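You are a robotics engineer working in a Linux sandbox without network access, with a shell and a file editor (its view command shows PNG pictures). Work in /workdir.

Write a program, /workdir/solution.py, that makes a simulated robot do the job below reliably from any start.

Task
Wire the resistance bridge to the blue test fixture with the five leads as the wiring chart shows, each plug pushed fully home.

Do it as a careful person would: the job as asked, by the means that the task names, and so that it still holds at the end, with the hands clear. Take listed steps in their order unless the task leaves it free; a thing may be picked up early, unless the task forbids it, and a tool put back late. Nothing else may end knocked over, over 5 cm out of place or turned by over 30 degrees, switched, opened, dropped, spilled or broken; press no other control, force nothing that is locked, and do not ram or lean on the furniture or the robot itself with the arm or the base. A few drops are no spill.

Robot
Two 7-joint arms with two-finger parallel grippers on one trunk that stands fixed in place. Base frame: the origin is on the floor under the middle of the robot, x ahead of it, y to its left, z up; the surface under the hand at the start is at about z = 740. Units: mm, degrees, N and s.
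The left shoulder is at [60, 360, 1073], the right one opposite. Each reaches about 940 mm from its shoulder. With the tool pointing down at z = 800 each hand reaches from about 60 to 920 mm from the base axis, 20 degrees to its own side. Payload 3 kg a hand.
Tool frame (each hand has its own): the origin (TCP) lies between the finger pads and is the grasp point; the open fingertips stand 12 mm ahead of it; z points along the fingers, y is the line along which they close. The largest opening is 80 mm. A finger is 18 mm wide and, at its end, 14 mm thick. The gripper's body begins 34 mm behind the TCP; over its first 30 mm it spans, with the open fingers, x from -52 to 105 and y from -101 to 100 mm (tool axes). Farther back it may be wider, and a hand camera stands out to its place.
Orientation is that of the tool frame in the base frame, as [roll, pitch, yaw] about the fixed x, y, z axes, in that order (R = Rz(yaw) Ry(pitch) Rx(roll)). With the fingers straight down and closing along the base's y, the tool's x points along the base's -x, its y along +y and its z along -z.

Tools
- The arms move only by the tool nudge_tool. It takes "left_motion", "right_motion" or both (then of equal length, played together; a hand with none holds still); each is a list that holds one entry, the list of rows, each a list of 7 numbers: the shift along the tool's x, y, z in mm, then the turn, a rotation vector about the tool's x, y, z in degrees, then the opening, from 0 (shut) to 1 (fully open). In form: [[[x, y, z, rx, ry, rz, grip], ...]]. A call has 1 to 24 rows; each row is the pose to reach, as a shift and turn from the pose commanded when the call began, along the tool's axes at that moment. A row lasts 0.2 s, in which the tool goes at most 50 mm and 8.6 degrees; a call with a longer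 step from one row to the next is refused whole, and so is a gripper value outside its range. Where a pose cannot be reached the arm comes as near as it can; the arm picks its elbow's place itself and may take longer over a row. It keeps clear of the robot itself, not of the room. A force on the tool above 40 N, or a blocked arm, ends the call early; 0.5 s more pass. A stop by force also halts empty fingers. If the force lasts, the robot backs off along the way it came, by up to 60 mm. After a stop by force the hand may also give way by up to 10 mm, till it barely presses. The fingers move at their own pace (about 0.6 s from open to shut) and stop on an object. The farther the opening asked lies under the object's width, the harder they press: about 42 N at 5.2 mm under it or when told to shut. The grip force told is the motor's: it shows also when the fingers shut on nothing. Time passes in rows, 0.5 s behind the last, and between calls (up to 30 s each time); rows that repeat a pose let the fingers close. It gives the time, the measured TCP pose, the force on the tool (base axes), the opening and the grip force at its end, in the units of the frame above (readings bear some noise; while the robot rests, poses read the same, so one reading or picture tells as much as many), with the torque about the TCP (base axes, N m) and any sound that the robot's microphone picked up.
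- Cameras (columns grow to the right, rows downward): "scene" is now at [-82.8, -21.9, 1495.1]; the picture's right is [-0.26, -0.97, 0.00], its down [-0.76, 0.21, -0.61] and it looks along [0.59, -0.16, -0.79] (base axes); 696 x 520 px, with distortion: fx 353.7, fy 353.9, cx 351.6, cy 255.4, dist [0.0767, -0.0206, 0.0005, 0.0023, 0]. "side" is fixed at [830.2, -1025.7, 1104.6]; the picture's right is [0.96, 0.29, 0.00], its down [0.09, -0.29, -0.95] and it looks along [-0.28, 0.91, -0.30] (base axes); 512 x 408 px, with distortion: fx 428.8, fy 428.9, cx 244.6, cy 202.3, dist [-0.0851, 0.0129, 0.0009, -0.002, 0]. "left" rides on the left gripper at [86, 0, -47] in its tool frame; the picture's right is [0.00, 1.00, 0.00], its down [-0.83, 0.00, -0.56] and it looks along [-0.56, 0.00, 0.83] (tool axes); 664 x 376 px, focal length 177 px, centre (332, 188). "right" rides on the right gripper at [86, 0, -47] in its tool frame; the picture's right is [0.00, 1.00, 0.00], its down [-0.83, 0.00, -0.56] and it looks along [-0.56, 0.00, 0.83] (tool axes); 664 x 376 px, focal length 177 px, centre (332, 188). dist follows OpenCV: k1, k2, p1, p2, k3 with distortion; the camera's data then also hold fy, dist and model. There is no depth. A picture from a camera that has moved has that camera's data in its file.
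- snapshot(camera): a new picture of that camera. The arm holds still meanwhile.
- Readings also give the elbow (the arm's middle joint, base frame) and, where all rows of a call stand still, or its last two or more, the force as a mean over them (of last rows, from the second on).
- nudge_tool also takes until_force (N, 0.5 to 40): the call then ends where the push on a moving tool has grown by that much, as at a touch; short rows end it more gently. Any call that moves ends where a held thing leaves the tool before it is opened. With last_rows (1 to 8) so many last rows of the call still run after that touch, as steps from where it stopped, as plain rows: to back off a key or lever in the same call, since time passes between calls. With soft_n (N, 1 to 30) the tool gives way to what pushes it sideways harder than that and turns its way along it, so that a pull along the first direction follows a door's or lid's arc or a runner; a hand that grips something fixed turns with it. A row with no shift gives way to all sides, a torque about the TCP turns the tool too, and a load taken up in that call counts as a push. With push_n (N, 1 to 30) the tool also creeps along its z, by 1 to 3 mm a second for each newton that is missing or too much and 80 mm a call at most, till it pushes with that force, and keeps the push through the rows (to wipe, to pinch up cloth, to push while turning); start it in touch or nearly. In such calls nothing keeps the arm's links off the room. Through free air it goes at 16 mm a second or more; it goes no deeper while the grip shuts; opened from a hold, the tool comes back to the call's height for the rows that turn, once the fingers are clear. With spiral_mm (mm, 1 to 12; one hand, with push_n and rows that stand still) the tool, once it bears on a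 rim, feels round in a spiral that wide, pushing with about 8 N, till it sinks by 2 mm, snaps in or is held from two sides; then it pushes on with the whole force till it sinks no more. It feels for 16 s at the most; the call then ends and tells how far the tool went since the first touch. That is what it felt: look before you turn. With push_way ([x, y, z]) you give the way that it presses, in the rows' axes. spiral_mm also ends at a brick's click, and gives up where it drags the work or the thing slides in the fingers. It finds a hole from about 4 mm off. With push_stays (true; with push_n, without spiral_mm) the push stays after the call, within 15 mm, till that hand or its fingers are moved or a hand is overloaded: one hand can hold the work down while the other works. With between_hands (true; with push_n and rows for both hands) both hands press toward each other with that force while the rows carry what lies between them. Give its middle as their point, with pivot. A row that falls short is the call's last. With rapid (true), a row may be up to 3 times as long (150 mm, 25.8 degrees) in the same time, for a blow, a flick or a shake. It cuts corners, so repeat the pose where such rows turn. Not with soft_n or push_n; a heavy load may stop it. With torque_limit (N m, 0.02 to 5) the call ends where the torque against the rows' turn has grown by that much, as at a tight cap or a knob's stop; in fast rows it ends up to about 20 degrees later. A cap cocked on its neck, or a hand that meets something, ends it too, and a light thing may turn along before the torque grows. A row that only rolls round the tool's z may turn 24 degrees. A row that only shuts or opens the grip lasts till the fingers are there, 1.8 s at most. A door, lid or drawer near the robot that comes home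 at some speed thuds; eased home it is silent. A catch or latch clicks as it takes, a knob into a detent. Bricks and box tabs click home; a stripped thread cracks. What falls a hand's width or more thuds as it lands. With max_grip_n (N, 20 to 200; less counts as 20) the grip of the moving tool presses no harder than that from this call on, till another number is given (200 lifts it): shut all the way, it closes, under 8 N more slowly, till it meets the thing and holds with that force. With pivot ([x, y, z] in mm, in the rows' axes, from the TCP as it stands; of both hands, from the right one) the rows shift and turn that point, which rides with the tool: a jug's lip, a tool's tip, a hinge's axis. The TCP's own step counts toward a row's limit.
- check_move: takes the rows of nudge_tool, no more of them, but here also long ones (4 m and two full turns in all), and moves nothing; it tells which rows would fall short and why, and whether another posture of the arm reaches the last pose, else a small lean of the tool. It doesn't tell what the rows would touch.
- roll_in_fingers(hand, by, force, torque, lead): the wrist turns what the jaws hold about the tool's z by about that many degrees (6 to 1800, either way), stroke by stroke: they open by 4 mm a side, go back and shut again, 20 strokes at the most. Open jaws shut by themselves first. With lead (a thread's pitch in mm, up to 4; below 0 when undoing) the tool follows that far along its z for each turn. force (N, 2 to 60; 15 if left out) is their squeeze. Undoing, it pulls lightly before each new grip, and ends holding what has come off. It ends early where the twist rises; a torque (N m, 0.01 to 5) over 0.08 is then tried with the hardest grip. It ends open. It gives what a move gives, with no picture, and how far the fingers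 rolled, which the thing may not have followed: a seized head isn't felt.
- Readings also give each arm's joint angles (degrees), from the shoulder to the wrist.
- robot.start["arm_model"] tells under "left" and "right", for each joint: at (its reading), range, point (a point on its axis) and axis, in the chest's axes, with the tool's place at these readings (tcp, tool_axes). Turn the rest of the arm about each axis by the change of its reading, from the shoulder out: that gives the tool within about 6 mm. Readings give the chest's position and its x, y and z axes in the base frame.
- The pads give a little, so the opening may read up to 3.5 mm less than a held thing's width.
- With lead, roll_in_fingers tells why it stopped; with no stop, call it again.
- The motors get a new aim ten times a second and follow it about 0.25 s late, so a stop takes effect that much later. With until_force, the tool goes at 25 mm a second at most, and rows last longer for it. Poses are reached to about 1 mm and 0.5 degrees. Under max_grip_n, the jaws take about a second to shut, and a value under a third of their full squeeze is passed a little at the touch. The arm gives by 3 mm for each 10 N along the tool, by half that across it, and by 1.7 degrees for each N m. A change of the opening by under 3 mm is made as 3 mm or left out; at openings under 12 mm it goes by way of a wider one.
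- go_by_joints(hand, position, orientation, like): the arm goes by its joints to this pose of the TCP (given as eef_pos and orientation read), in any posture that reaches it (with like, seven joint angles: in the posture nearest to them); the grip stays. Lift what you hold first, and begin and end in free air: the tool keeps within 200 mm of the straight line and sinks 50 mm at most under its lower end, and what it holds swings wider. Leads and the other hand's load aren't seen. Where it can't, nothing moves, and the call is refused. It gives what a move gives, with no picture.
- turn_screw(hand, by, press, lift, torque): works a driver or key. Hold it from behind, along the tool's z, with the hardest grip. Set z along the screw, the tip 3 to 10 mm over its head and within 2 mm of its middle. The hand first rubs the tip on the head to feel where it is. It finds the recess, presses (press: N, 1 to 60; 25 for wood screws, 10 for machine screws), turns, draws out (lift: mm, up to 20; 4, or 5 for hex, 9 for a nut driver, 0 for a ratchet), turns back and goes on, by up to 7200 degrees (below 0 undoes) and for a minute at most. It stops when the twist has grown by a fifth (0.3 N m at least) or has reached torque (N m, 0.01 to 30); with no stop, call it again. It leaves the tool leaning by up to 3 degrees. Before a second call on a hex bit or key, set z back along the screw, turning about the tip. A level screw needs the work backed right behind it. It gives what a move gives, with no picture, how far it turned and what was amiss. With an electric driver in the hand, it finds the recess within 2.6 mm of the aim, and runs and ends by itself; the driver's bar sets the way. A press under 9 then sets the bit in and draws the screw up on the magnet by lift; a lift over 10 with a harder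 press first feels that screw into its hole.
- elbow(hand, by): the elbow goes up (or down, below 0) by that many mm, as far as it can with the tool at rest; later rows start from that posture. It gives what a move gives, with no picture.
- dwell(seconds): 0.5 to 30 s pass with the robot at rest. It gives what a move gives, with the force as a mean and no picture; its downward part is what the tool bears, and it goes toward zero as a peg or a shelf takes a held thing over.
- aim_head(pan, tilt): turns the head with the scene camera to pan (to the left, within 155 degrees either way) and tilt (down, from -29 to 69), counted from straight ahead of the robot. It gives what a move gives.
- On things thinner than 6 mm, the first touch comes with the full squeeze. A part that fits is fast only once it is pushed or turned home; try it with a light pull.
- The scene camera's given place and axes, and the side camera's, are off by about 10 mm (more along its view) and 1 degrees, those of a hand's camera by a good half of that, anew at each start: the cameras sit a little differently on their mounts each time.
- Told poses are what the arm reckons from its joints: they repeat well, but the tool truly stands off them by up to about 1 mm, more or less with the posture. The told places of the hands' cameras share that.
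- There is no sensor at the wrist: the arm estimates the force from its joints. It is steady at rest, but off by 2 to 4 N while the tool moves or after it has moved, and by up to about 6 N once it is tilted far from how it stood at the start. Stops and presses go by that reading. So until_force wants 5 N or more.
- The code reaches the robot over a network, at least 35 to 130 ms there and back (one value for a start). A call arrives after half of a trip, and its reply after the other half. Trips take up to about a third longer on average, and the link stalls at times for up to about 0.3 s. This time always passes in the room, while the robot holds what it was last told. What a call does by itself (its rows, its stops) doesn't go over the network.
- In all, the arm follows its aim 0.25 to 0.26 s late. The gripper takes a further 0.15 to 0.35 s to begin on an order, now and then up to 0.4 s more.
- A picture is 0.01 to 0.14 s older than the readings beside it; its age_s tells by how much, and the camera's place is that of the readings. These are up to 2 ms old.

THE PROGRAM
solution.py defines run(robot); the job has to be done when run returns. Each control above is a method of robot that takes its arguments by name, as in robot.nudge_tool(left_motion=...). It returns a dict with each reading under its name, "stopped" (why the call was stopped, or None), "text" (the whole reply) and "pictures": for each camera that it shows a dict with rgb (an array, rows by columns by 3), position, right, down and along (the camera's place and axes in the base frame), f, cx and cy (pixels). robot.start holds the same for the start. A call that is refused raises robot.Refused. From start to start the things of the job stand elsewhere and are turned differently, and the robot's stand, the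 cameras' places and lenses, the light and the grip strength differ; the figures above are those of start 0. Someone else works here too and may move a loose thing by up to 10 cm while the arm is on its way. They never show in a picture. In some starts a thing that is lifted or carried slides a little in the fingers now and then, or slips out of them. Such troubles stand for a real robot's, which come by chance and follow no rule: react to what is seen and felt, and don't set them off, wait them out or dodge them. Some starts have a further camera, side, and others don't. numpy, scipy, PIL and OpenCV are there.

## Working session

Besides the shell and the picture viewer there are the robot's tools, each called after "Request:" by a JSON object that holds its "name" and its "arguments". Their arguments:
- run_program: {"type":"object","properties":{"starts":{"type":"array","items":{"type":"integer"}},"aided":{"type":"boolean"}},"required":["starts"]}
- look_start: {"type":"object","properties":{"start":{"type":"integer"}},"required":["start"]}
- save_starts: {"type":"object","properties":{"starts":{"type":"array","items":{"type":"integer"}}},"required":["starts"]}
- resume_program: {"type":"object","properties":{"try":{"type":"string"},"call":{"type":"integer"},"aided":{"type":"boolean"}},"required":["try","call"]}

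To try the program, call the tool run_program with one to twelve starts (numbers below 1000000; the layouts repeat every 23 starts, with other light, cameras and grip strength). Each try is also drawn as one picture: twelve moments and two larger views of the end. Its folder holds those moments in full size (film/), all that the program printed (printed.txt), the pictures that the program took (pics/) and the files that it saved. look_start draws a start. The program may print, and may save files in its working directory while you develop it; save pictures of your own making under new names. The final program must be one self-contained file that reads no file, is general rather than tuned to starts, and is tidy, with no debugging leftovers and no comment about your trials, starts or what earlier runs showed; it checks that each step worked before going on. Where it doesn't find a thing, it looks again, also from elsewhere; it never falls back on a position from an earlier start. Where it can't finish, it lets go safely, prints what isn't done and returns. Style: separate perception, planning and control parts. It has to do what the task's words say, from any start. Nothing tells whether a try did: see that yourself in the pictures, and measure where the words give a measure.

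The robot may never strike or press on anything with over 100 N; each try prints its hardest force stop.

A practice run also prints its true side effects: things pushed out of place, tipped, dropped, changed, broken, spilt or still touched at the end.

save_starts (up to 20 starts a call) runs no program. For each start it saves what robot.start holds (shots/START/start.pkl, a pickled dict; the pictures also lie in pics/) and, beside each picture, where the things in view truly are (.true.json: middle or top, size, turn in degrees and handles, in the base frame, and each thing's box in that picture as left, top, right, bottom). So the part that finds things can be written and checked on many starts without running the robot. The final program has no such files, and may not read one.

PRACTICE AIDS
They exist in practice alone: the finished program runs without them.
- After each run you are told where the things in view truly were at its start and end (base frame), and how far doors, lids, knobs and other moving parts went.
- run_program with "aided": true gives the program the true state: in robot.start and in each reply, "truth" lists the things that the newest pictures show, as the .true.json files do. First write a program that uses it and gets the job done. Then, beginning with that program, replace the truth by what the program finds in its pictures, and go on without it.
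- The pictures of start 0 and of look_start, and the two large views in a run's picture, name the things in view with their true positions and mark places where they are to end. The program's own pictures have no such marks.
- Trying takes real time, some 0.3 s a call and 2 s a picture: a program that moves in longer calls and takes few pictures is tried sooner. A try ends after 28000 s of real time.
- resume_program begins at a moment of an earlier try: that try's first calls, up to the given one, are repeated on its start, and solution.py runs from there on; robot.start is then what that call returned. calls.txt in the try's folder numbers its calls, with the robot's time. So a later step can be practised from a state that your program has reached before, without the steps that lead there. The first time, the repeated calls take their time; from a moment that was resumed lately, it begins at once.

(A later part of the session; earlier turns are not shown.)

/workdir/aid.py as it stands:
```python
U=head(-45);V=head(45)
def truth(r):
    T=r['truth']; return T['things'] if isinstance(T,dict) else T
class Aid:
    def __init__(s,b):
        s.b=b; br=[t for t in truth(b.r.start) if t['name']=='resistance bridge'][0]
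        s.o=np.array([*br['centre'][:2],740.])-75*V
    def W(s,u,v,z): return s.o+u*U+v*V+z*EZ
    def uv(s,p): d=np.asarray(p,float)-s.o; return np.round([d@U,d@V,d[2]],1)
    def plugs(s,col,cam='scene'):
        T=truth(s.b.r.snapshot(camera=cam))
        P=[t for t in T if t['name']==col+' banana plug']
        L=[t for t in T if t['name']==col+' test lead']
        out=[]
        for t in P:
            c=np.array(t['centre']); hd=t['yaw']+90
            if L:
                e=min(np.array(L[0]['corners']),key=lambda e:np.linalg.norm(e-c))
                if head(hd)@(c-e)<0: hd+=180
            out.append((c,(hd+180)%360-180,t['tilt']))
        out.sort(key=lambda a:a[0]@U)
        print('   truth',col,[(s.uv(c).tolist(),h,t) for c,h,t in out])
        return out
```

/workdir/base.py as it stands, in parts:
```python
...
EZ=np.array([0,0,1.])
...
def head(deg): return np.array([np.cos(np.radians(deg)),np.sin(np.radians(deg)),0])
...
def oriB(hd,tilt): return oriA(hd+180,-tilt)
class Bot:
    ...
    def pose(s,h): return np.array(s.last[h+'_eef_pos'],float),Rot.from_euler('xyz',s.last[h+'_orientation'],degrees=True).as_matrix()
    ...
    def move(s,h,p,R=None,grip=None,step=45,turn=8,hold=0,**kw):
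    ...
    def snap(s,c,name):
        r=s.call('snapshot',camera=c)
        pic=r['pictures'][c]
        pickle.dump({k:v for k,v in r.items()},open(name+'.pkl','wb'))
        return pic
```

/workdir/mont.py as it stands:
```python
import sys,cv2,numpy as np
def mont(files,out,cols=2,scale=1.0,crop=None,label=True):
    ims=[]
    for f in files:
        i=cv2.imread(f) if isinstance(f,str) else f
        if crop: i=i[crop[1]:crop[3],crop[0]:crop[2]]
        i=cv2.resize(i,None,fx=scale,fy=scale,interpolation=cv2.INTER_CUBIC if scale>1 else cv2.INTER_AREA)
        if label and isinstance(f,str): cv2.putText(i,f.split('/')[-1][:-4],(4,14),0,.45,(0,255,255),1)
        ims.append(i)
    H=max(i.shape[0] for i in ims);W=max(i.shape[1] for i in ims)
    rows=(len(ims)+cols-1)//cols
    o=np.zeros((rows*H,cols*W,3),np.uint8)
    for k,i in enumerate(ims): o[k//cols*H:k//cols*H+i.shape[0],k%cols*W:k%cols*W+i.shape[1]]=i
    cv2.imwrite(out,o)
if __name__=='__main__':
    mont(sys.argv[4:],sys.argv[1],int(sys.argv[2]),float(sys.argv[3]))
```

View /workdir/v/a.png

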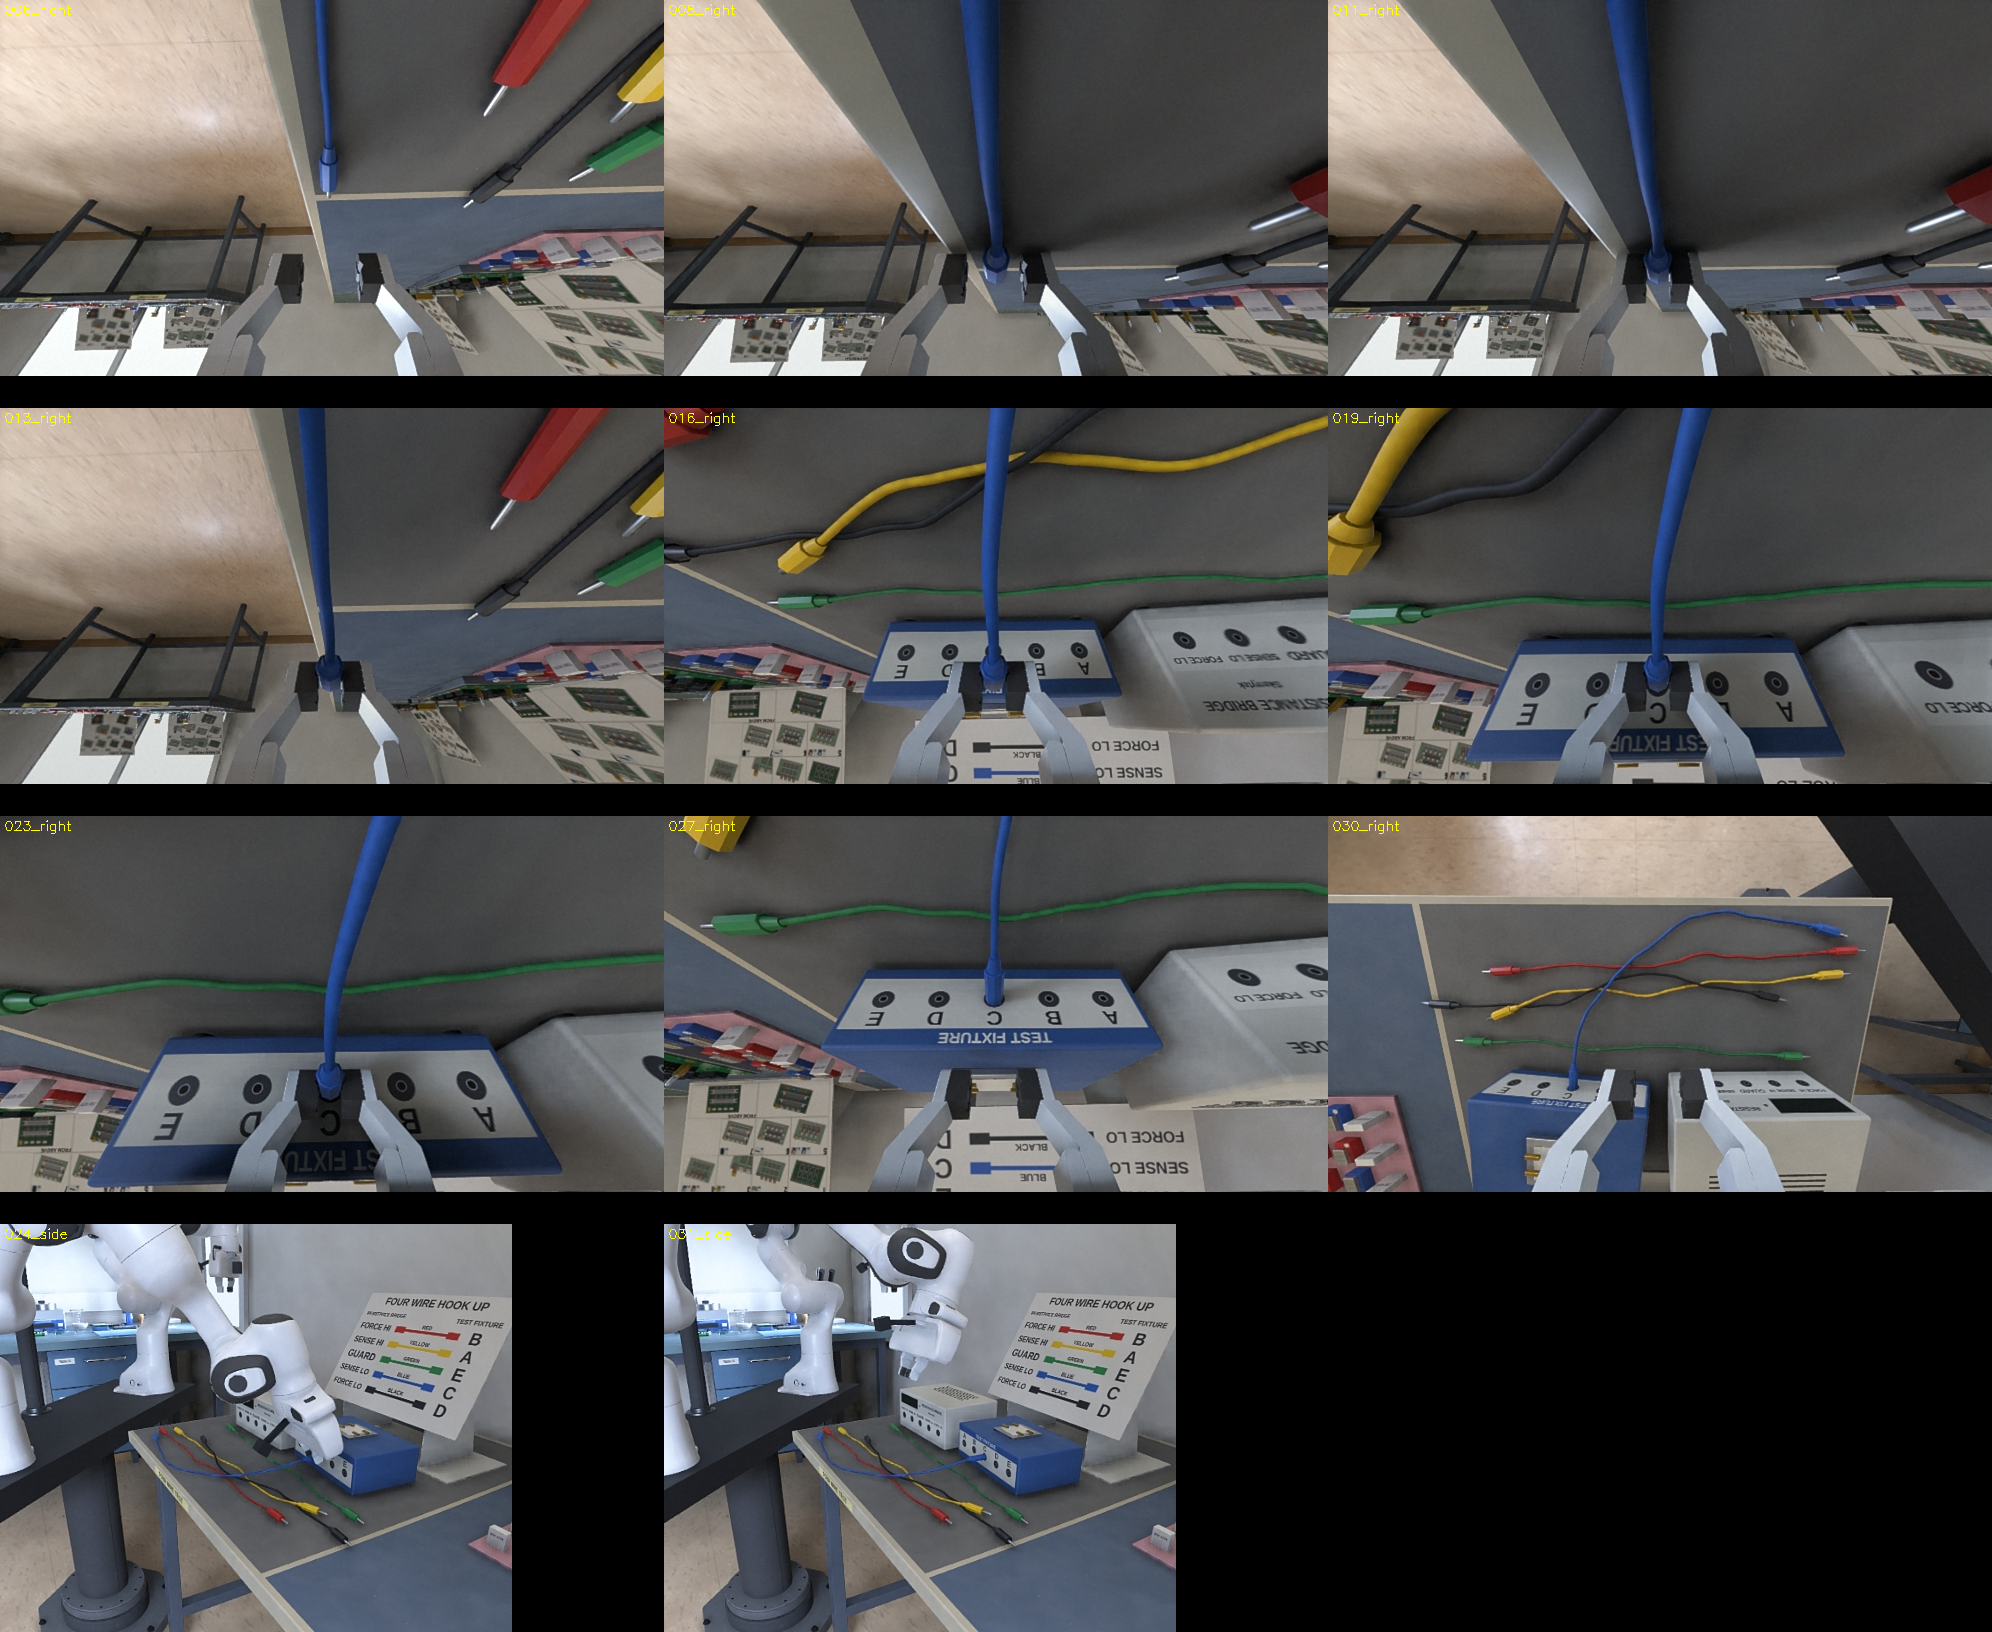

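```bash
cd /workdir; cat > e4.py <<'E'
def run(robot):
    b=Bot(robot); a=Aid(b); H='right'
    b.move('left',[350,330,1100])
    b.move(H,a.W(130,-150,250),oriB(45,0))
    c,hd,_=a.plugs('blue',H)[0]
    th=27; R=oriB(hd,th); d=head(hd)
    g=c-7*d; g[2]=740+14.5
    b.move(H,g+60*EZ,R,grip=.3); b.snap(H,'p0')
    b.move(H,g,R,step=20); b.snap(H,'p1')
    r=b.move(H,g,R,grip=0,hold=5); a.plugs('blue',H); print(a.uv(b.pose(H)[0]))
    b.move(H,g+60*EZ,R,step=20); a.plugs('blue',H); print(a.uv(b.pose(H)[0]))
    S=a.W(42,0,40); hd=45; d=head(hd); R=oriB(hd,th)
    tip=7+28.5
    b.move(H,S-d*(tip+40)+EZ*40,R,step=20,turn=5); a.plugs('blue',H); print(a.uv(b.pose(H)[0])); b.snap('side','s0')
    for du,dz in ((6,0),(4,0),(0,4),(3,0),(0,-3),(2,0)):
        off=du*U+(8+dz)*EZ
        b.move(H,S-d*(tip+6)+off,R,step=20);b.move(H,S-d*(tip+6)+off,R,step=20); a.plugs('blue',H); print(a.uv(b.pose(H)[0]))
        r=b.move(H,S-d*(tip-24)+off,R,step=2,until_force=15); print('TRY',du,dz,r.get('heard'),r['stopped']); a.plugs('blue',H); print(a.uv(b.pose(H)[0]))
        if a.uv(b.pose(H)[0])[1]>-28: break
    p,R=b.pose(H)
    r=b.move(H,p+14*d,R,step=1,until_force=30); print(r.get('heard'),r['stopped']); a.plugs('blue',H); print(a.uv(b.pose(H)[0])); b.snap('side','s1')
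    p,R=b.pose(H)
    b.move(H,p,R,grip=.3,hold=4); b.move(H,p+60*EZ-20*d,R,step=20); a.plugs('blue',H)
    b.move(H,a.W(130,-100,200),oriB(45,-25),grip=0); a.plugs('blue',H); b.snap('side','s3')
    R=oriB(45,35)
    for u in (-20,232):
        b.move(H,a.W(u,-30,150),R); b.move(H,a.W(u,-25,55),R)
        for k in range(8):
            p,_=b.pose(H)
            r=b.move(H,p+6*d,R,step=1,hold=2); print('PUSH',a.uv(b.pose(H)[0]))
            if r['stopped']: break
        b.move(H,a.W(u,-40,55),R);b.move(H,a.W(u,-40,150),R)
    b.move(H,a.W(130,-100,200),oriB(45,-25),grip=1); a.plugs('blue',H); b.snap('side','s3')
E
cat base.py aid.py e4.py > solution.py
```

```text
(no output)
```

Request:
{"name": "run_program", "arguments": {"starts": [0], "aided": true}}

```text
start 0: the program ran to its end; ended at 99 s after 77 calls; force stops 2, the hardest at 40 N; side effects: none; picture: runs/006_start0/film.png
truly, at the start (base frame, mm): blue test lead middle [515.0, -334.0, 742.0]; blue banana plug middle [340.0, -147.0, 746.0], turned 43.0 degrees; blue banana plug middle [690.0, -522.0, 746.0], turned 43.0 degrees; red test lead middle [503.0, -242.0, 742.0]; red banana plug middle [311.0, -71.0, 746.0], turned 48.0 degrees; red banana plug middle [694.0, -412.0, 746.0], turned 48.0 degrees; black test lead middle [607.0, -281.0, 744.0]; black banana plug middle [436.0, -99.0, 746.0], turned 32.0 degrees; black banana plug middle [799.0, -446.0, 746.0], turned 41.0 degrees; yellow test lead middle [542.0, -223.0, 743.0]; yellow banana plug middle [347.0, -57.0, 746.0], turned 50.0 degrees; yellow banana plug middle [746.0, -373.0, 747.0], turned 67.0 degrees; green test lead middle [642.0, -186.0, 742.0]; green banana plug middle [471.0, 5.0, 746.0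], turned 42.0 degrees; green banana plug middle [813.0, -377.0, 746.0], turned 42.0 degrees; resistance bridge middle [608.0, 11.0, 792.0], turned -45.0 degrees
truly, at the end (base frame, mm): blue test lead middle [557.0, -317.0, 744.0]; blue banana plug middle [549.0, -81.0, 750.0], turned -22.0 degrees; blue banana plug middle [690.0, -524.0, 747.0], turned 43.0 degrees; red test lead middle [503.0, -242.0, 742.0]; red banana plug middle [311.0, -71.0, 746.0], turned 48.0 degrees; red banana plug middle [694.0, -412.0, 746.0], turned 48.0 degrees; black test lead middle [608.0, -281.0, 744.0]; black banana plug middle [436.0, -99.0, 747.0], turned 32.0 degrees; black banana plug middle [799.0, -446.0, 747.0], turned 41.0 degrees; yellow test lead middle [542.0, -223.0, 742.0]; yellow banana plug middle [347.0, -57.0, 746.0], turned 50.0 degrees; yellow banana plug middle [746.0, -374.0, 747.0], turned 66.0 degrees; green test lead middle [642.0, -186.0, 742.0]; green banana plug middle [471.0, 5.0, 747.0], turned 42.0 degrees; green banana plug middle [813.0, -377.0, 747.0], turned 42.0 degrees; test fixture middle [796.0, -171.0, 785.0], turned -51.0 degrees
rce on the tool passed its limit at 40 N (the readings are from after the stop); the commanded pose is now the measured one pics []
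    right err [37.5 38.   0.4] ang 0.6 q [43.8, 35.2, -3.9, 113.2, 133.3, 5.6, -135.9] F [-0.1, -1.8, -1.2] w 9.9
# nudge_tool {} wall 0.8 t 79.6 stopped None pics []
    right err [ 0.5 -0.   0. ] ang 0.2 q [34.4, 16.2, 7.2, 129.3, 115.8, 0.7, -119.9] F [-1.9, -0.6, -2.0] w 0.0
# nudge_tool {} wall 1.1 t 81.5 stopped None pics []
    right err [-0.1 -0.   0.8] ang 0.3 q [13.5, 25.9, -0.5, 116.7, 70.1, 19.4, -96.2] F [-0.9, -0.8, -0.6] w 0.0
# nudge_tool {} wall 1.1 t 82.7 stopped None pics []
    right err [ 0.1 -0.3 -0.1] ang 0.5 q [9.3, 39.2, 5.5, 109.2, 83.6, 14.1, -111.8] F [-0.6, 0.4, -0.9] w 0.0
# nudge_tool {} wall 1.3 t 85.1 stopped None pics []
    right err [-0.  -0.3 -0.4] ang 0.4 q [9.2, 39.8, 5.8, 108.3, 83.8, 14.3, -112.4] F [0.0, -0.9, -1.6] w 0.0
PUSH [232.5 -19.5  54.5]
# nudge_tool {} wall 1.2 t 87.6 stopped None pics []
    right err [-0.2  0.1  0.1] ang 0.3 q [9.9, 40.2, 5.3, 107.5, 81.9, 14.6, -109.9] F [-0.9, -0.2, -1.4] w 0.0
PUSH [232.3 -13.6  54.6]
# nudge_tool {} wall 1.6 t 90.0 stopped None pics []
    right err [-0.7 -0.8 -0.1] ang 0.4 q [11.7, 40.7, 3.6, 106.7, 82.3, 15.0, -108.8] F [-6.0, -2.0, -0.5] w 0.0
PUSH [232.4  -8.7  54.5]
# nudge_tool {} wall 1.9 t 92.4 stopped None pics []
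    right err [-4.  -4.4  0. ] ang 0.4 q [11.6, 40.8, 3.7, 106.5, 82.5, 14.9, -109.0] F [-21.2, -10.0, 2.7] w 0.0
PUSH [232.6  -8.7  54.5]
# nudge_tool {} wall 1.2 t 93.9 stopped stopped in row 5 (right hand): the force on the tool passed its limit at 40 N (the readings are from after the stop); the commanded pose is now the measured one pics []
    right err [-3.8 -4.3  0.5] ang 0.6 q [11.7, 40.7, 3.7, 106.6, 82.5, 14.6, -108.8] F [-4.3, -0.3, 1.1] w 0.0
PUSH [233.   -8.5  55. ]
# nudge_tool {} wall 0.8 t 94.8 stopped None pics []
    right err [ 1.1  1.8 -0.9] ang 0.0 q [8.8, 38.0, 5.0, 111.1, 86.8, 15.2, -115.6] F [-1.7, 0.0, -2.6] w 0.0
# nudge_tool {} wall 0.7 t 96.0 stopped None pics []
    right err [-0.9 -1.6 -0.3] ang 0.3 q [12.0, 24.9, 0.5, 118.4, 70.8, 18.8, -97.4] F [-0.4, 0.3, -3.7] w 0.0
# nudge_tool {} wall 1.3 t 98.4 stopped None pics []
    right err [ 0.3 -0.7  0.2] ang 0.3 q [43.9, 22.1, -26.0, 109.3, -1.7, 72.8, -26.6] F [0.7, 0.0, -1.6] w 80.0
   truth blue [([23.3, -31.8, 10.0], 68.0, 91), ([436.3, -245.3, 7.0], -47.0, 90)]
# snapshot {'camera': 'side'} wall 0.6 t None stopped None pics ['side']
```

```bash
cd /workdir; grep -v "^# snap" runs/006_start0/printed.txt | sed 's/^# nudge_tool//; s/stopped None pics \[\]//' | cut -c1-190 | grep -v "^ {} wall" | head -90
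```

```text
    left err [ 0.6 -0.9 -0.6] ang 0.0 q [15.0, -50.0, -7.5, 156.6, -6.0, 73.2, 11.8] F [-1.5, 0.8, -0.8] w 80.0
    right err [-0.1  0.3  0.1] ang 0.2 q [10.7, -2.7, 3.4, 134.7, 0.0, 48.1, -31.1] F [0.9, -0.5, 0.9] w 80.0
   truth blue [([-77.8, -226.2, 6.0], 133.0, 90), ([434.9, -243.9, 6.0], -47.0, 90)]
    right err [ 0.1  0.6 -0.6] ang 0.3 q [22.3, 7.3, 8.1, 155.9, 50.5, 33.5, -149.1] F [-0.8, -0.7, -1.2] w 24.4
    right err [0.5 0.3 0.6] ang 0.4 q [20.8, 19.9, 10.3, 151.4, 58.8, 27.4, -158.9] F [-0.2, -0.7, -1.7] w 24.4
    right err [-0.1 -0.6  0.6] ang 0.4 q [20.9, 19.9, 10.2, 151.5, 58.3, 27.4, -159.0] F [-1.5, -1.5, 1.1] w 11.6
   truth blue [([-77.8, -226.2, 7.0], 133.0, 90), ([434.9, -243.9, 6.0], -47.0, 90)]
[ -70.4 -226.9   15.1]
    right err [-1.   0.9 -0.8] ang 0.5 q [22.0, 7.3, 8.5, 156.0, 49.4, 33.5, -148.2] F [-1.7, -0.2, -2.3] w 11.6
   truth blue [([-79.2, -226.2, 65.0], 133.0, 89), ([426.4, -243.9, 7.0], -47.0, 90)]
[ -72.1 -226.5   73.7]
    right err [ 0.3 -0.7  0.4] ang 0.4 q [25.6, 23.9, 8.4, 130.1, 103.5, 2.2, -115.4] F [-0.3, -0.5, -2.7] w 11.6
   truth blue [([42.4, -67.8, 72.0], 45.0, 90), ([436.3, -246.7, 7.0], -49.0, 90)]
[ 42.7 -75.8  80.4]
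    right err [ 0.6 -0.1 -0.3] ang 0.4 q [26.0, 32.3, 8.2, 122.1, 100.0, 1.8, -112.5] F [-0.2, 0.0, -1.0] w 11.6
    right err [-0.5  0.4  0.9] ang 0.5 q [26.5, 32.2, 8.1, 122.1, 100.6, 1.1, -113.1] F [-0.6, -0.7, -1.8] w 11.6
   truth blue [([48.1, -33.9, 40.0], 45.0, 90), ([436.3, -245.3, 7.0], -49.0, 90)]
[ 47.4 -41.5  48.9]
 {'until_force': 15} wall 4.0 t 22.4 stopped stopped in row 8 (right hand): the force on the tool changed by as much as was asked; the commanded pose now lies on the row's line, as far along
    right err [-17.1 -17.    0.4] ang 0.2 q [26.3, 32.7, 8.3, 121.2, 100.1, 1.3, -112.6] F [0.4, -1.2, -1.2] w 11.6
TRY 6 0 None stopped in row 8 (right hand): the force on the tool changed by as much as was asked; the commanded pose now lies on the row's line, as far along as the tool got
   truth blue [([48.1, -28.2, 40.0], 45.0, 90), ([436.3, -245.3, 7.0], -48.0, 90)]
[ 47.9 -35.6  48.4]
    right err [0.3 0.5 0.4] ang 0.1 q [26.7, 32.2, 7.9, 121.8, 102.7, 1.6, -115.0] F [0.1, -1.8, -1.4] w 11.6
    right err [-0.6 -0.4 -0.2] ang 0.7 q [25.8, 32.1, 8.9, 122.6, 98.2, 1.2, -110.7] F [-0.9, -2.5, -1.9] w 11.6
   truth blue [([46.7, -33.9, 39.0], 45.0, 90), ([436.3, -245.3, 7.0], -48.0, 90)]
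[ 45.8 -42.2  47.8]
 {'until_force': 15} wall 4.5 t 26.7 stopped stopped in row 8 (right hand): the force on the tool changed by as much as was asked; the commanded pose now lies on the row's line, as far along
    right err [-16.8 -17.4   0.2] ang 0.0 q [25.9, 32.8, 8.9, 121.3, 99.5, 0.9, -112.0] F [-1.8, -1.5, -0.7] w 11.6
TRY 4 0 None stopped in row 8 (right hand): the force on the tool changed by as much as was asked; the commanded pose now lies on the row's line, as far along as the tool got
   truth blue [([46.7, -28.2, 39.0], 45.0, 90), ([436.3, -245.3, 7.0], -48.0, 90)]
[ 46.5 -35.7  48.2]
    right err [-0.3  0.3 -1.2] ang 0.1 q [26.4, 31.8, 8.8, 122.3, 101.9, 0.9, -113.9] F [-0.4, 0.4, -1.8] w 11.6
    right err [0.3 0.1 0.8] ang 0.0 q [26.2, 31.6, 8.9, 122.5, 101.2, 0.8, -113.2] F [-0.2, 0.1, -1.2] w 11.6
   truth blue [([42.4, -33.9, 44.0], 45.0, 90), ([436.3, -245.3, 7.0], -48.0, 90)]
[ 42.1 -41.2  52.8]
 {'until_force': 15} wall 3.7 t 30.7 stopped stopped in row 6 (right hand): the force on the tool changed by as much as was asked; the commanded pose now lies on the row's line, as far along
    right err [-16.5 -17.2   0.3] ang 0.3 q [26.0, 32.2, 9.4, 122.0, 97.6, 0.3, -109.5] F [-2.0, -2.3, -0.2] w 11.6
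TRY 0 4 None stopped in row 6 (right hand): the force on the tool changed by as much as was asked; the commanded pose now lies on the row's line, as far along as the tool got
   truth blue [([43.1, -27.5, 43.0], 45.0, 90), ([436.3, -245.3, 7.0], -48.0, 90)]
[ 42.5 -35.4  52.3]
    right err [-0.1  0.4  0.4] ang 0.2 q [26.2, 32.2, 8.5, 121.9, 102.7, 1.4, -114.9] F [-1.5, -1.5, -0.6] w 11.6
    right err [ 0.3 -0.3 -0.1] ang 0.5 q [26.6, 32.3, 7.9, 121.6, 104.5, 1.6, -117.1] F [-1.8, -1.7, -1.0] w 11.6
   truth blue [([46.0, -34.6, 39.0], 45.0, 91), ([436.3, -245.3, 7.0], -47.0, 90)]
[ 45.4 -41.5  47.9]
 {'until_force': 15} wall 3.6 t 35.0 stopped stopped in row 8 (right hand): the force on the tool changed by as much as was asked; the commanded pose now lies on the row's line, as far along
    right err [-17.1 -16.7   0.5] ang 0.3 q [26.2, 32.8, 8.8, 121.2, 100.6, 1.0, -113.2] F [-2.7, -2.3, -2.2] w 11.6
TRY 3 0 None stopped in row 8 (right hand): the force on the tool changed by as much as was asked; the commanded pose now lies on the row's line, as far along as the tool got
   truth blue [([45.3, -28.2, 39.0], 45.0, 91), ([436.3, -245.3, 7.0], -47.0, 90)]
[ 44.8 -35.4  48.5]
    right err [ 0.2  0.5 -0.1] ang 0.3 q [27.2, 32.8, 7.8, 121.1, 105.5, 1.1, -117.2] F [-0.6, -0.5, -1.3] w 11.6
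    right err [-0.  -1.1 -0.9] ang 0.3 q [26.2, 32.7, 8.5, 121.7, 103.2, 1.4, -115.6] F [-1.9, -0.5, -1.0] w 11.6
   truth blue [([43.1, -34.6, 36.0], 45.0, 90), ([436.3, -245.3, 7.0], -47.0, 90)]
[ 42.8 -42.3  44.1]
 {'until_force': 15} wall 4.1 t 39.1 stopped stopped in row 8 (right hand): the force on the tool changed by as much as was asked; the commanded pose now lies on the row's line, as far along
    right err [-16.7 -17.1   0.2] ang 0.2 q [26.0, 33.2, 9.2, 121.0, 100.5, 0.8, -112.8] F [-2.7, 0.0, -1.8] w 11.6
TRY 0 -3 None stopped in row 8 (right hand): the force on the tool changed by as much as was asked; the commanded pose now lies on the row's line, as far along as the tool got
   truth blue [([42.4, -28.2, 36.0], 45.0, 90), ([436.3, -245.3, 7.0], -47.0, 90)]
[ 42.3 -35.5  45.2]
    right err [ 0.4  0.3 -0.6] ang 0.3 q [26.4, 32.5, 8.4, 121.5, 103.9, 1.0, -116.3] F [-2.2, 0.8, -2.1] w 11.6
    right err [-0.  -0.3  0.4] ang 0.3 q [25.9, 32.3, 8.9, 121.9, 102.3, 0.9, -114.5] F [-1.8, 0.0, -2.5] w 11.6
   truth blue [([43.8, -33.9, 40.0], 45.0, 91), ([436.3, -245.3, 7.0], -47.0, 90)]
[ 44.2 -41.7  48.4]
 {'until_force': 15} wall 4.0 t 43.3 stopped stopped in row 8 (right hand): the force on the tool changed by as much as was asked; the commanded pose now lies on the row's line, as far along
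    right err [-16.9 -17.    0.7] ang 0.3 q [25.6, 32.8, 9.6, 121.3, 99.4, 0.4, -111.7] F [-2.9, -1.2, -2.6] w 11.6
TRY 2 0 None stopped in row 8 (right hand): the force on the tool changed by as much as was asked; the commanded pose now lies on the row's line, as far along as the tool got
   truth blue [([44.5, -27.5, 40.0], 45.0, 91), ([436.3, -245.3, 7.0], -47.0, 90)]
[ 44.1 -35.5  48.7]
 {'until_force': 30} wall 5.8 t 46.9 
    right err [-5.6 -7.5 -2.7] ang 0.9 q [25.6, 33.6, 9.9, 121.3, 92.7, -0.2, -104.6] F [-19.4, -16.9, -4.4] w 11.3
None None
   truth blue [([46.0, -26.1, 36.0], 44.0, 98), ([436.3, -245.3, 7.0], -47.0, 90)]
[ 45.4 -30.8  46. ]
    right err [-0.1  0.2  0. ] ang 0.1 q [25.5, 33.5, 9.9, 121.3, 93.1, -0.2, -105.0] F [-1.3, -0.5, -2.7] w 24.4
    right err [5.1 6.6 1.5] ang 1.2 q [27.5, 22.2, 7.1, 130.8, 77.7, 2.8, -88.6] F [-2.2, -0.3, -3.1] w 24.4
   truth blue [([23.3, -31.8, 10.0], 68.0, 91), ([436.3, -245.3, 7.0], -47.0, 90)]
    right err [ 0.4 -1.2  1.6] ang 0.3 q [50.9, 23.7, -33.9, 109.0, 1.6, 73.5, -28.7] F [0.6, -0.1, -0.2] w 0.0
   truth blue [([23.3, -31.8, 10.0], 68.0, 91), ([436.3, -245.3, 7.0], -47.0, 90)]
    right err [-0.5  1.  -0.8] ang 0.4 q [32.4, 17.8, 9.8, 127.3, 114.4, -0.8, -119.0] F [-1.7, -1.6, -1.2] w 0.0
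    right err [-0.1  0.5  0.3] ang 0.3 q [44.2, 31.0, -5.5, 120.5, 137.9, 8.7, -141.1] F [-1.9, -2.9, -2.4] w 0.0
    right err [-0.1 -0.4 -0.5] ang 0.5 q [44.0, 31.9, -4.9, 119.0, 137.0, 7.3, -139.8] F [-2.9, -1.5, -1.8] w 0.0
PUSH [-20.2 -19.2  54.8]
    right err [-0.1  0.1 -0.2] ang 0.1 q [44.1, 32.4, -5.0, 118.2, 136.7, 7.6, -139.7] F [-2.7, -0.8, -2.6] w 0.0
PUSH [-20.4 -13.2  54.6]
    right err [-3.2 -4.4 -1.1] ang 0.4 q [43.7, 32.8, -4.5, 117.7, 135.7, 6.9, -138.7] F [-10.0, -10.1, -2.3] w 0.0
PUSH [-19.5 -12.7  53.5]
    right err [-1.6 -2.5  0. ] ang 0.3 q [44.0, 33.2, -4.8, 117.0, 136.0, 6.8, -138.7] F [-14.6, -14.0, -1.9] w 0.0
PUSH [-18.9  -9.6  53.5]
    right err [-0.8 -0.3 -0.5] ang 0.3 q [44.0, 33.8, -4.6, 116.1, 135.4, 6.6, -138.1] F [-17.4, -16.6, -1.3] w 0.0
PUSH [-19.2  -4.5  53. ]
```

View /workdir/runs/006_start0/film.png

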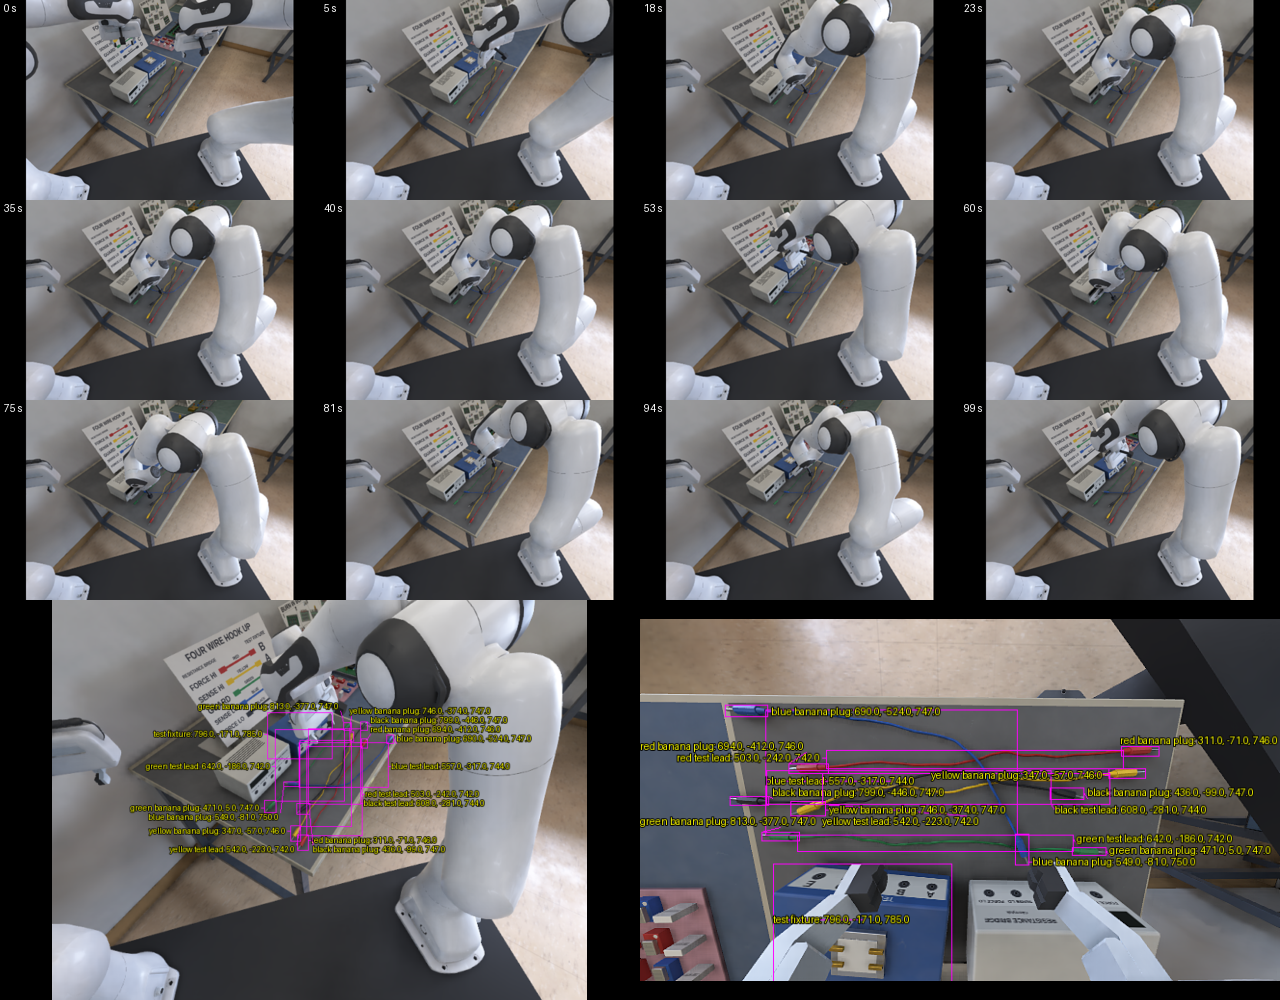

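```bash
cd /workdir; grep -v "^# snap" runs/006_start0/printed.txt | sed 's/^# nudge_tool//; s/stopped None pics \[\]//' | cut -c1-190 | grep -v "^ {} wall.*[0-9] $" | sed -n 80,104p; P=runs/006_start0/pics;  python3 mont.py v/a.png 3 1 $(ls $P/*_right.png | sed -n '4p;5p;7p;8p;19p;20p;21p') $(ls $P/*_side.png | tail -n 2)
```

```text
    right err [-0.1  0.5  0.3] ang 0.3 q [44.2, 31.0, -5.5, 120.5, 137.9, 8.7, -141.1] F [-1.9, -2.9, -2.4] w 0.0
    right err [-0.1 -0.4 -0.5] ang 0.5 q [44.0, 31.9, -4.9, 119.0, 137.0, 7.3, -139.8] F [-2.9, -1.5, -1.8] w 0.0
PUSH [-20.2 -19.2  54.8]
    right err [-0.1  0.1 -0.2] ang 0.1 q [44.1, 32.4, -5.0, 118.2, 136.7, 7.6, -139.7] F [-2.7, -0.8, -2.6] w 0.0
PUSH [-20.4 -13.2  54.6]
    right err [-3.2 -4.4 -1.1] ang 0.4 q [43.7, 32.8, -4.5, 117.7, 135.7, 6.9, -138.7] F [-10.0, -10.1, -2.3] w 0.0
PUSH [-19.5 -12.7  53.5]
    right err [-1.6 -2.5  0. ] ang 0.3 q [44.0, 33.2, -4.8, 117.0, 136.0, 6.8, -138.7] F [-14.6, -14.0, -1.9] w 0.0
PUSH [-18.9  -9.6  53.5]
    right err [-0.8 -0.3 -0.5] ang 0.3 q [44.0, 33.8, -4.6, 116.1, 135.4, 6.6, -138.1] F [-17.4, -16.6, -1.3] w 0.0
PUSH [-19.2  -4.5  53. ]
    right err [-0.2  0.4  0.1] ang 0.3 q [43.0, 34.3, -3.5, 115.2, 133.7, 6.4, -136.7] F [-19.4, -16.1, -0.9] w 0.0
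PUSH [-19.7   1.6  53.1]
    right err [1.7 1.4 0.8] ang 0.4 q [42.6, 35.0, -2.9, 113.7, 132.6, 5.8, -135.5] F [-14.6, -14.8, -1.0] w 0.0
PUSH [-19.4   9.7  53.9]
    right err [-1.1 -0.9 -0.5] ang 0.4 q [42.8, 35.7, -2.7, 112.6, 131.9, 4.7, -134.8] F [-16.8, -14.8, -1.6] w 0.0
PUSH [-19.6  14.3  53.4]
 {} wall 0.9 t 78.4 stopped stopped in row 2 (right hand): the force on the tool passed its limit at 40 N (the readings are from after the stop); the commanded pose is now the measured one p
    right err [37.5 38.   0.4] ang 0.6 q [43.8, 35.2, -3.9, 113.2, 133.3, 5.6, -135.9] F [-0.1, -1.8, -1.2] w 9.9
    right err [ 0.5 -0.   0. ] ang 0.2 q [34.4, 16.2, 7.2, 129.3, 115.8, 0.7, -119.9] F [-1.9, -0.6, -2.0] w 0.0
    right err [-0.1 -0.   0.8] ang 0.3 q [13.5, 25.9, -0.5, 116.7, 70.1, 19.4, -96.2] F [-0.9, -0.8, -0.6] w 0.0
    right err [ 0.1 -0.3 -0.1] ang 0.5 q [9.3, 39.2, 5.5, 109.2, 83.6, 14.1, -111.8] F [-0.6, 0.4, -0.9] w 0.0
    right err [-0.  -0.3 -0.4] ang 0.4 q [9.2, 39.8, 5.8, 108.3, 83.8, 14.3, -112.4] F [0.0, -0.9, -1.6] w 0.0
PUSH [232.5 -19.5  54.5]
    right err [-0.2  0.1  0.1] ang 0.3 q [9.9, 40.2, 5.3, 107.5, 81.9, 14.6, -109.9] F [-0.9, -0.2, -1.4] w 0.0
```

View /workdir/v/a.png

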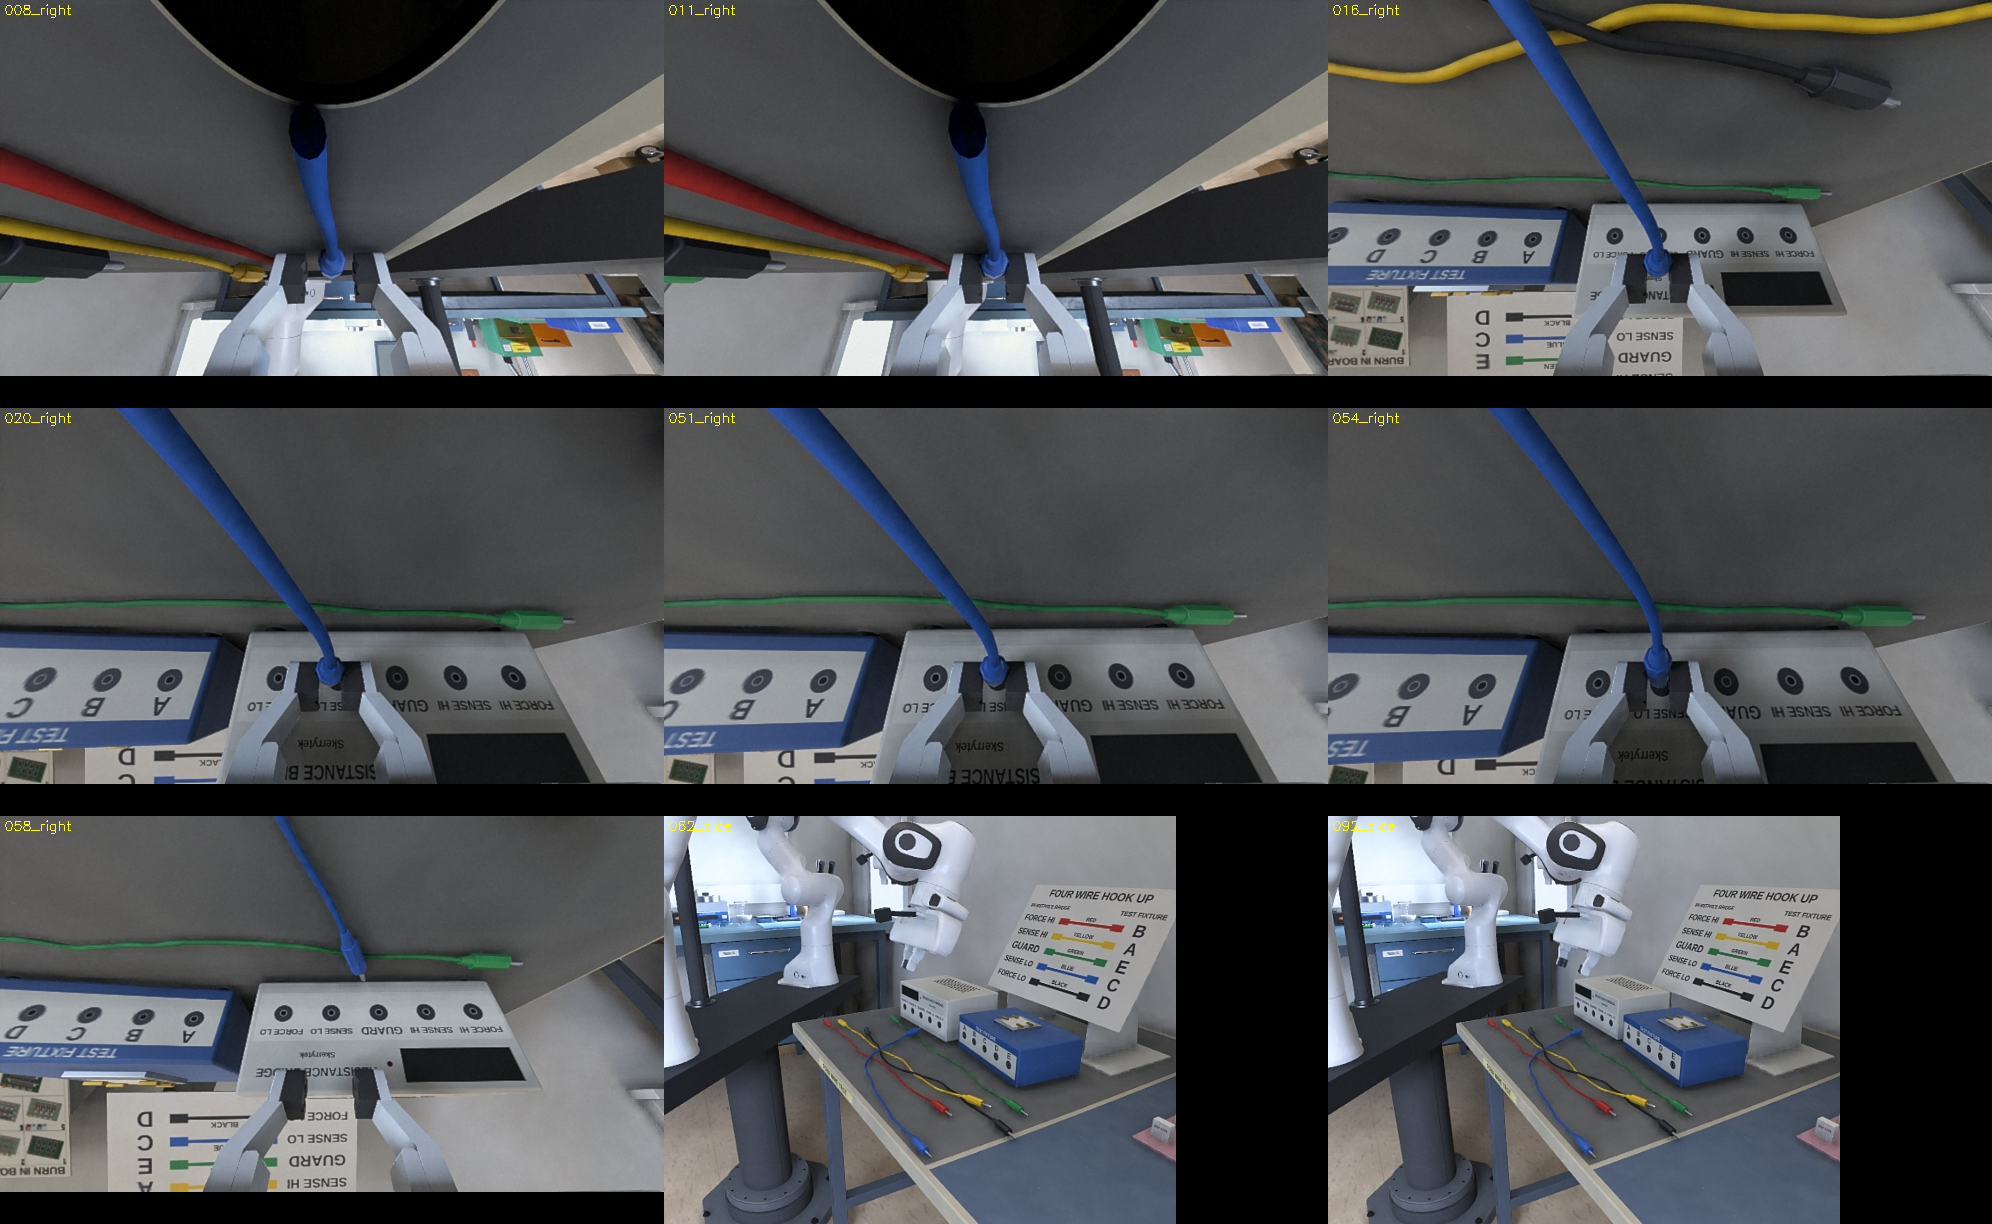

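```bash
cd /workdir; cat > e5.py <<'E'
CR=np.column_stack([[0,1,0],[-0.8271,0,-0.5621],[-0.5621,0,0.8271]]); CP=np.array([86,0,-47.])
def run(robot):
    import io,contextlib
    with contextlib.redirect_stdout(io.StringIO()) as f:
        go(robot)
    open('log.txt','w').write(f.getvalue())
def go(robot):
    b=Bot(robot); a=Aid(b); H='right'
    out=[]
    def snap(name,c=H):
        r=robot.snapshot(camera=c); out.append(dict(name=name,pic=r['pictures'][c],truth=truth(r),last={k:v for k,v in b.last.items() if k not in('pictures','truth')}))
    def cam(name,u,v,z,hd,th,roll=0,**k):
        R=oriB(45+hd,th); R=Rot.from_rotvec(head(45+hd)*np.radians(roll)).as_matrix()@R
        b.move(H,a.W(u,v,z)-R@CP,R,**k); snap(name)
    b.move('left',[330,380,1120])
    b.move(H,[420,-250,1000],oriB(30,0)); snap('find'); snap('scene','scene')
    cam('chart',130,-120,330,0,25)
    cam('over',130,-190,300,0,-20)
    cam('c0',130,-170,170,0,10)
    cam('c1',-110,-170,150,-40,10)
    cam('c2',0,-160,110,0,27)
    cam('c3',130,-160,150,45,10)
    cam('c4',130,-130,190,0,-20)
    cam('c5',140,-170,140,-40,10)
    cam('c6',255,-160,110,0,15)
    snap('f80'); 
    cam('f24',255,-160,110,0,15,grip=.3,hold=4)
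    cam('c7',370,-160,150,45,10,grip=1,hold=3)
    cam('t2',380,-150,190,0,-20)
    cam('t1',130,-150,190,0,-20)
    cam('t0',-100,-150,190,0,-20)
    pickle.dump(out,open('views.pkl','wb'))
E
cat base.py aid.py e5.py > solution.py
```

```text
(no output)
```

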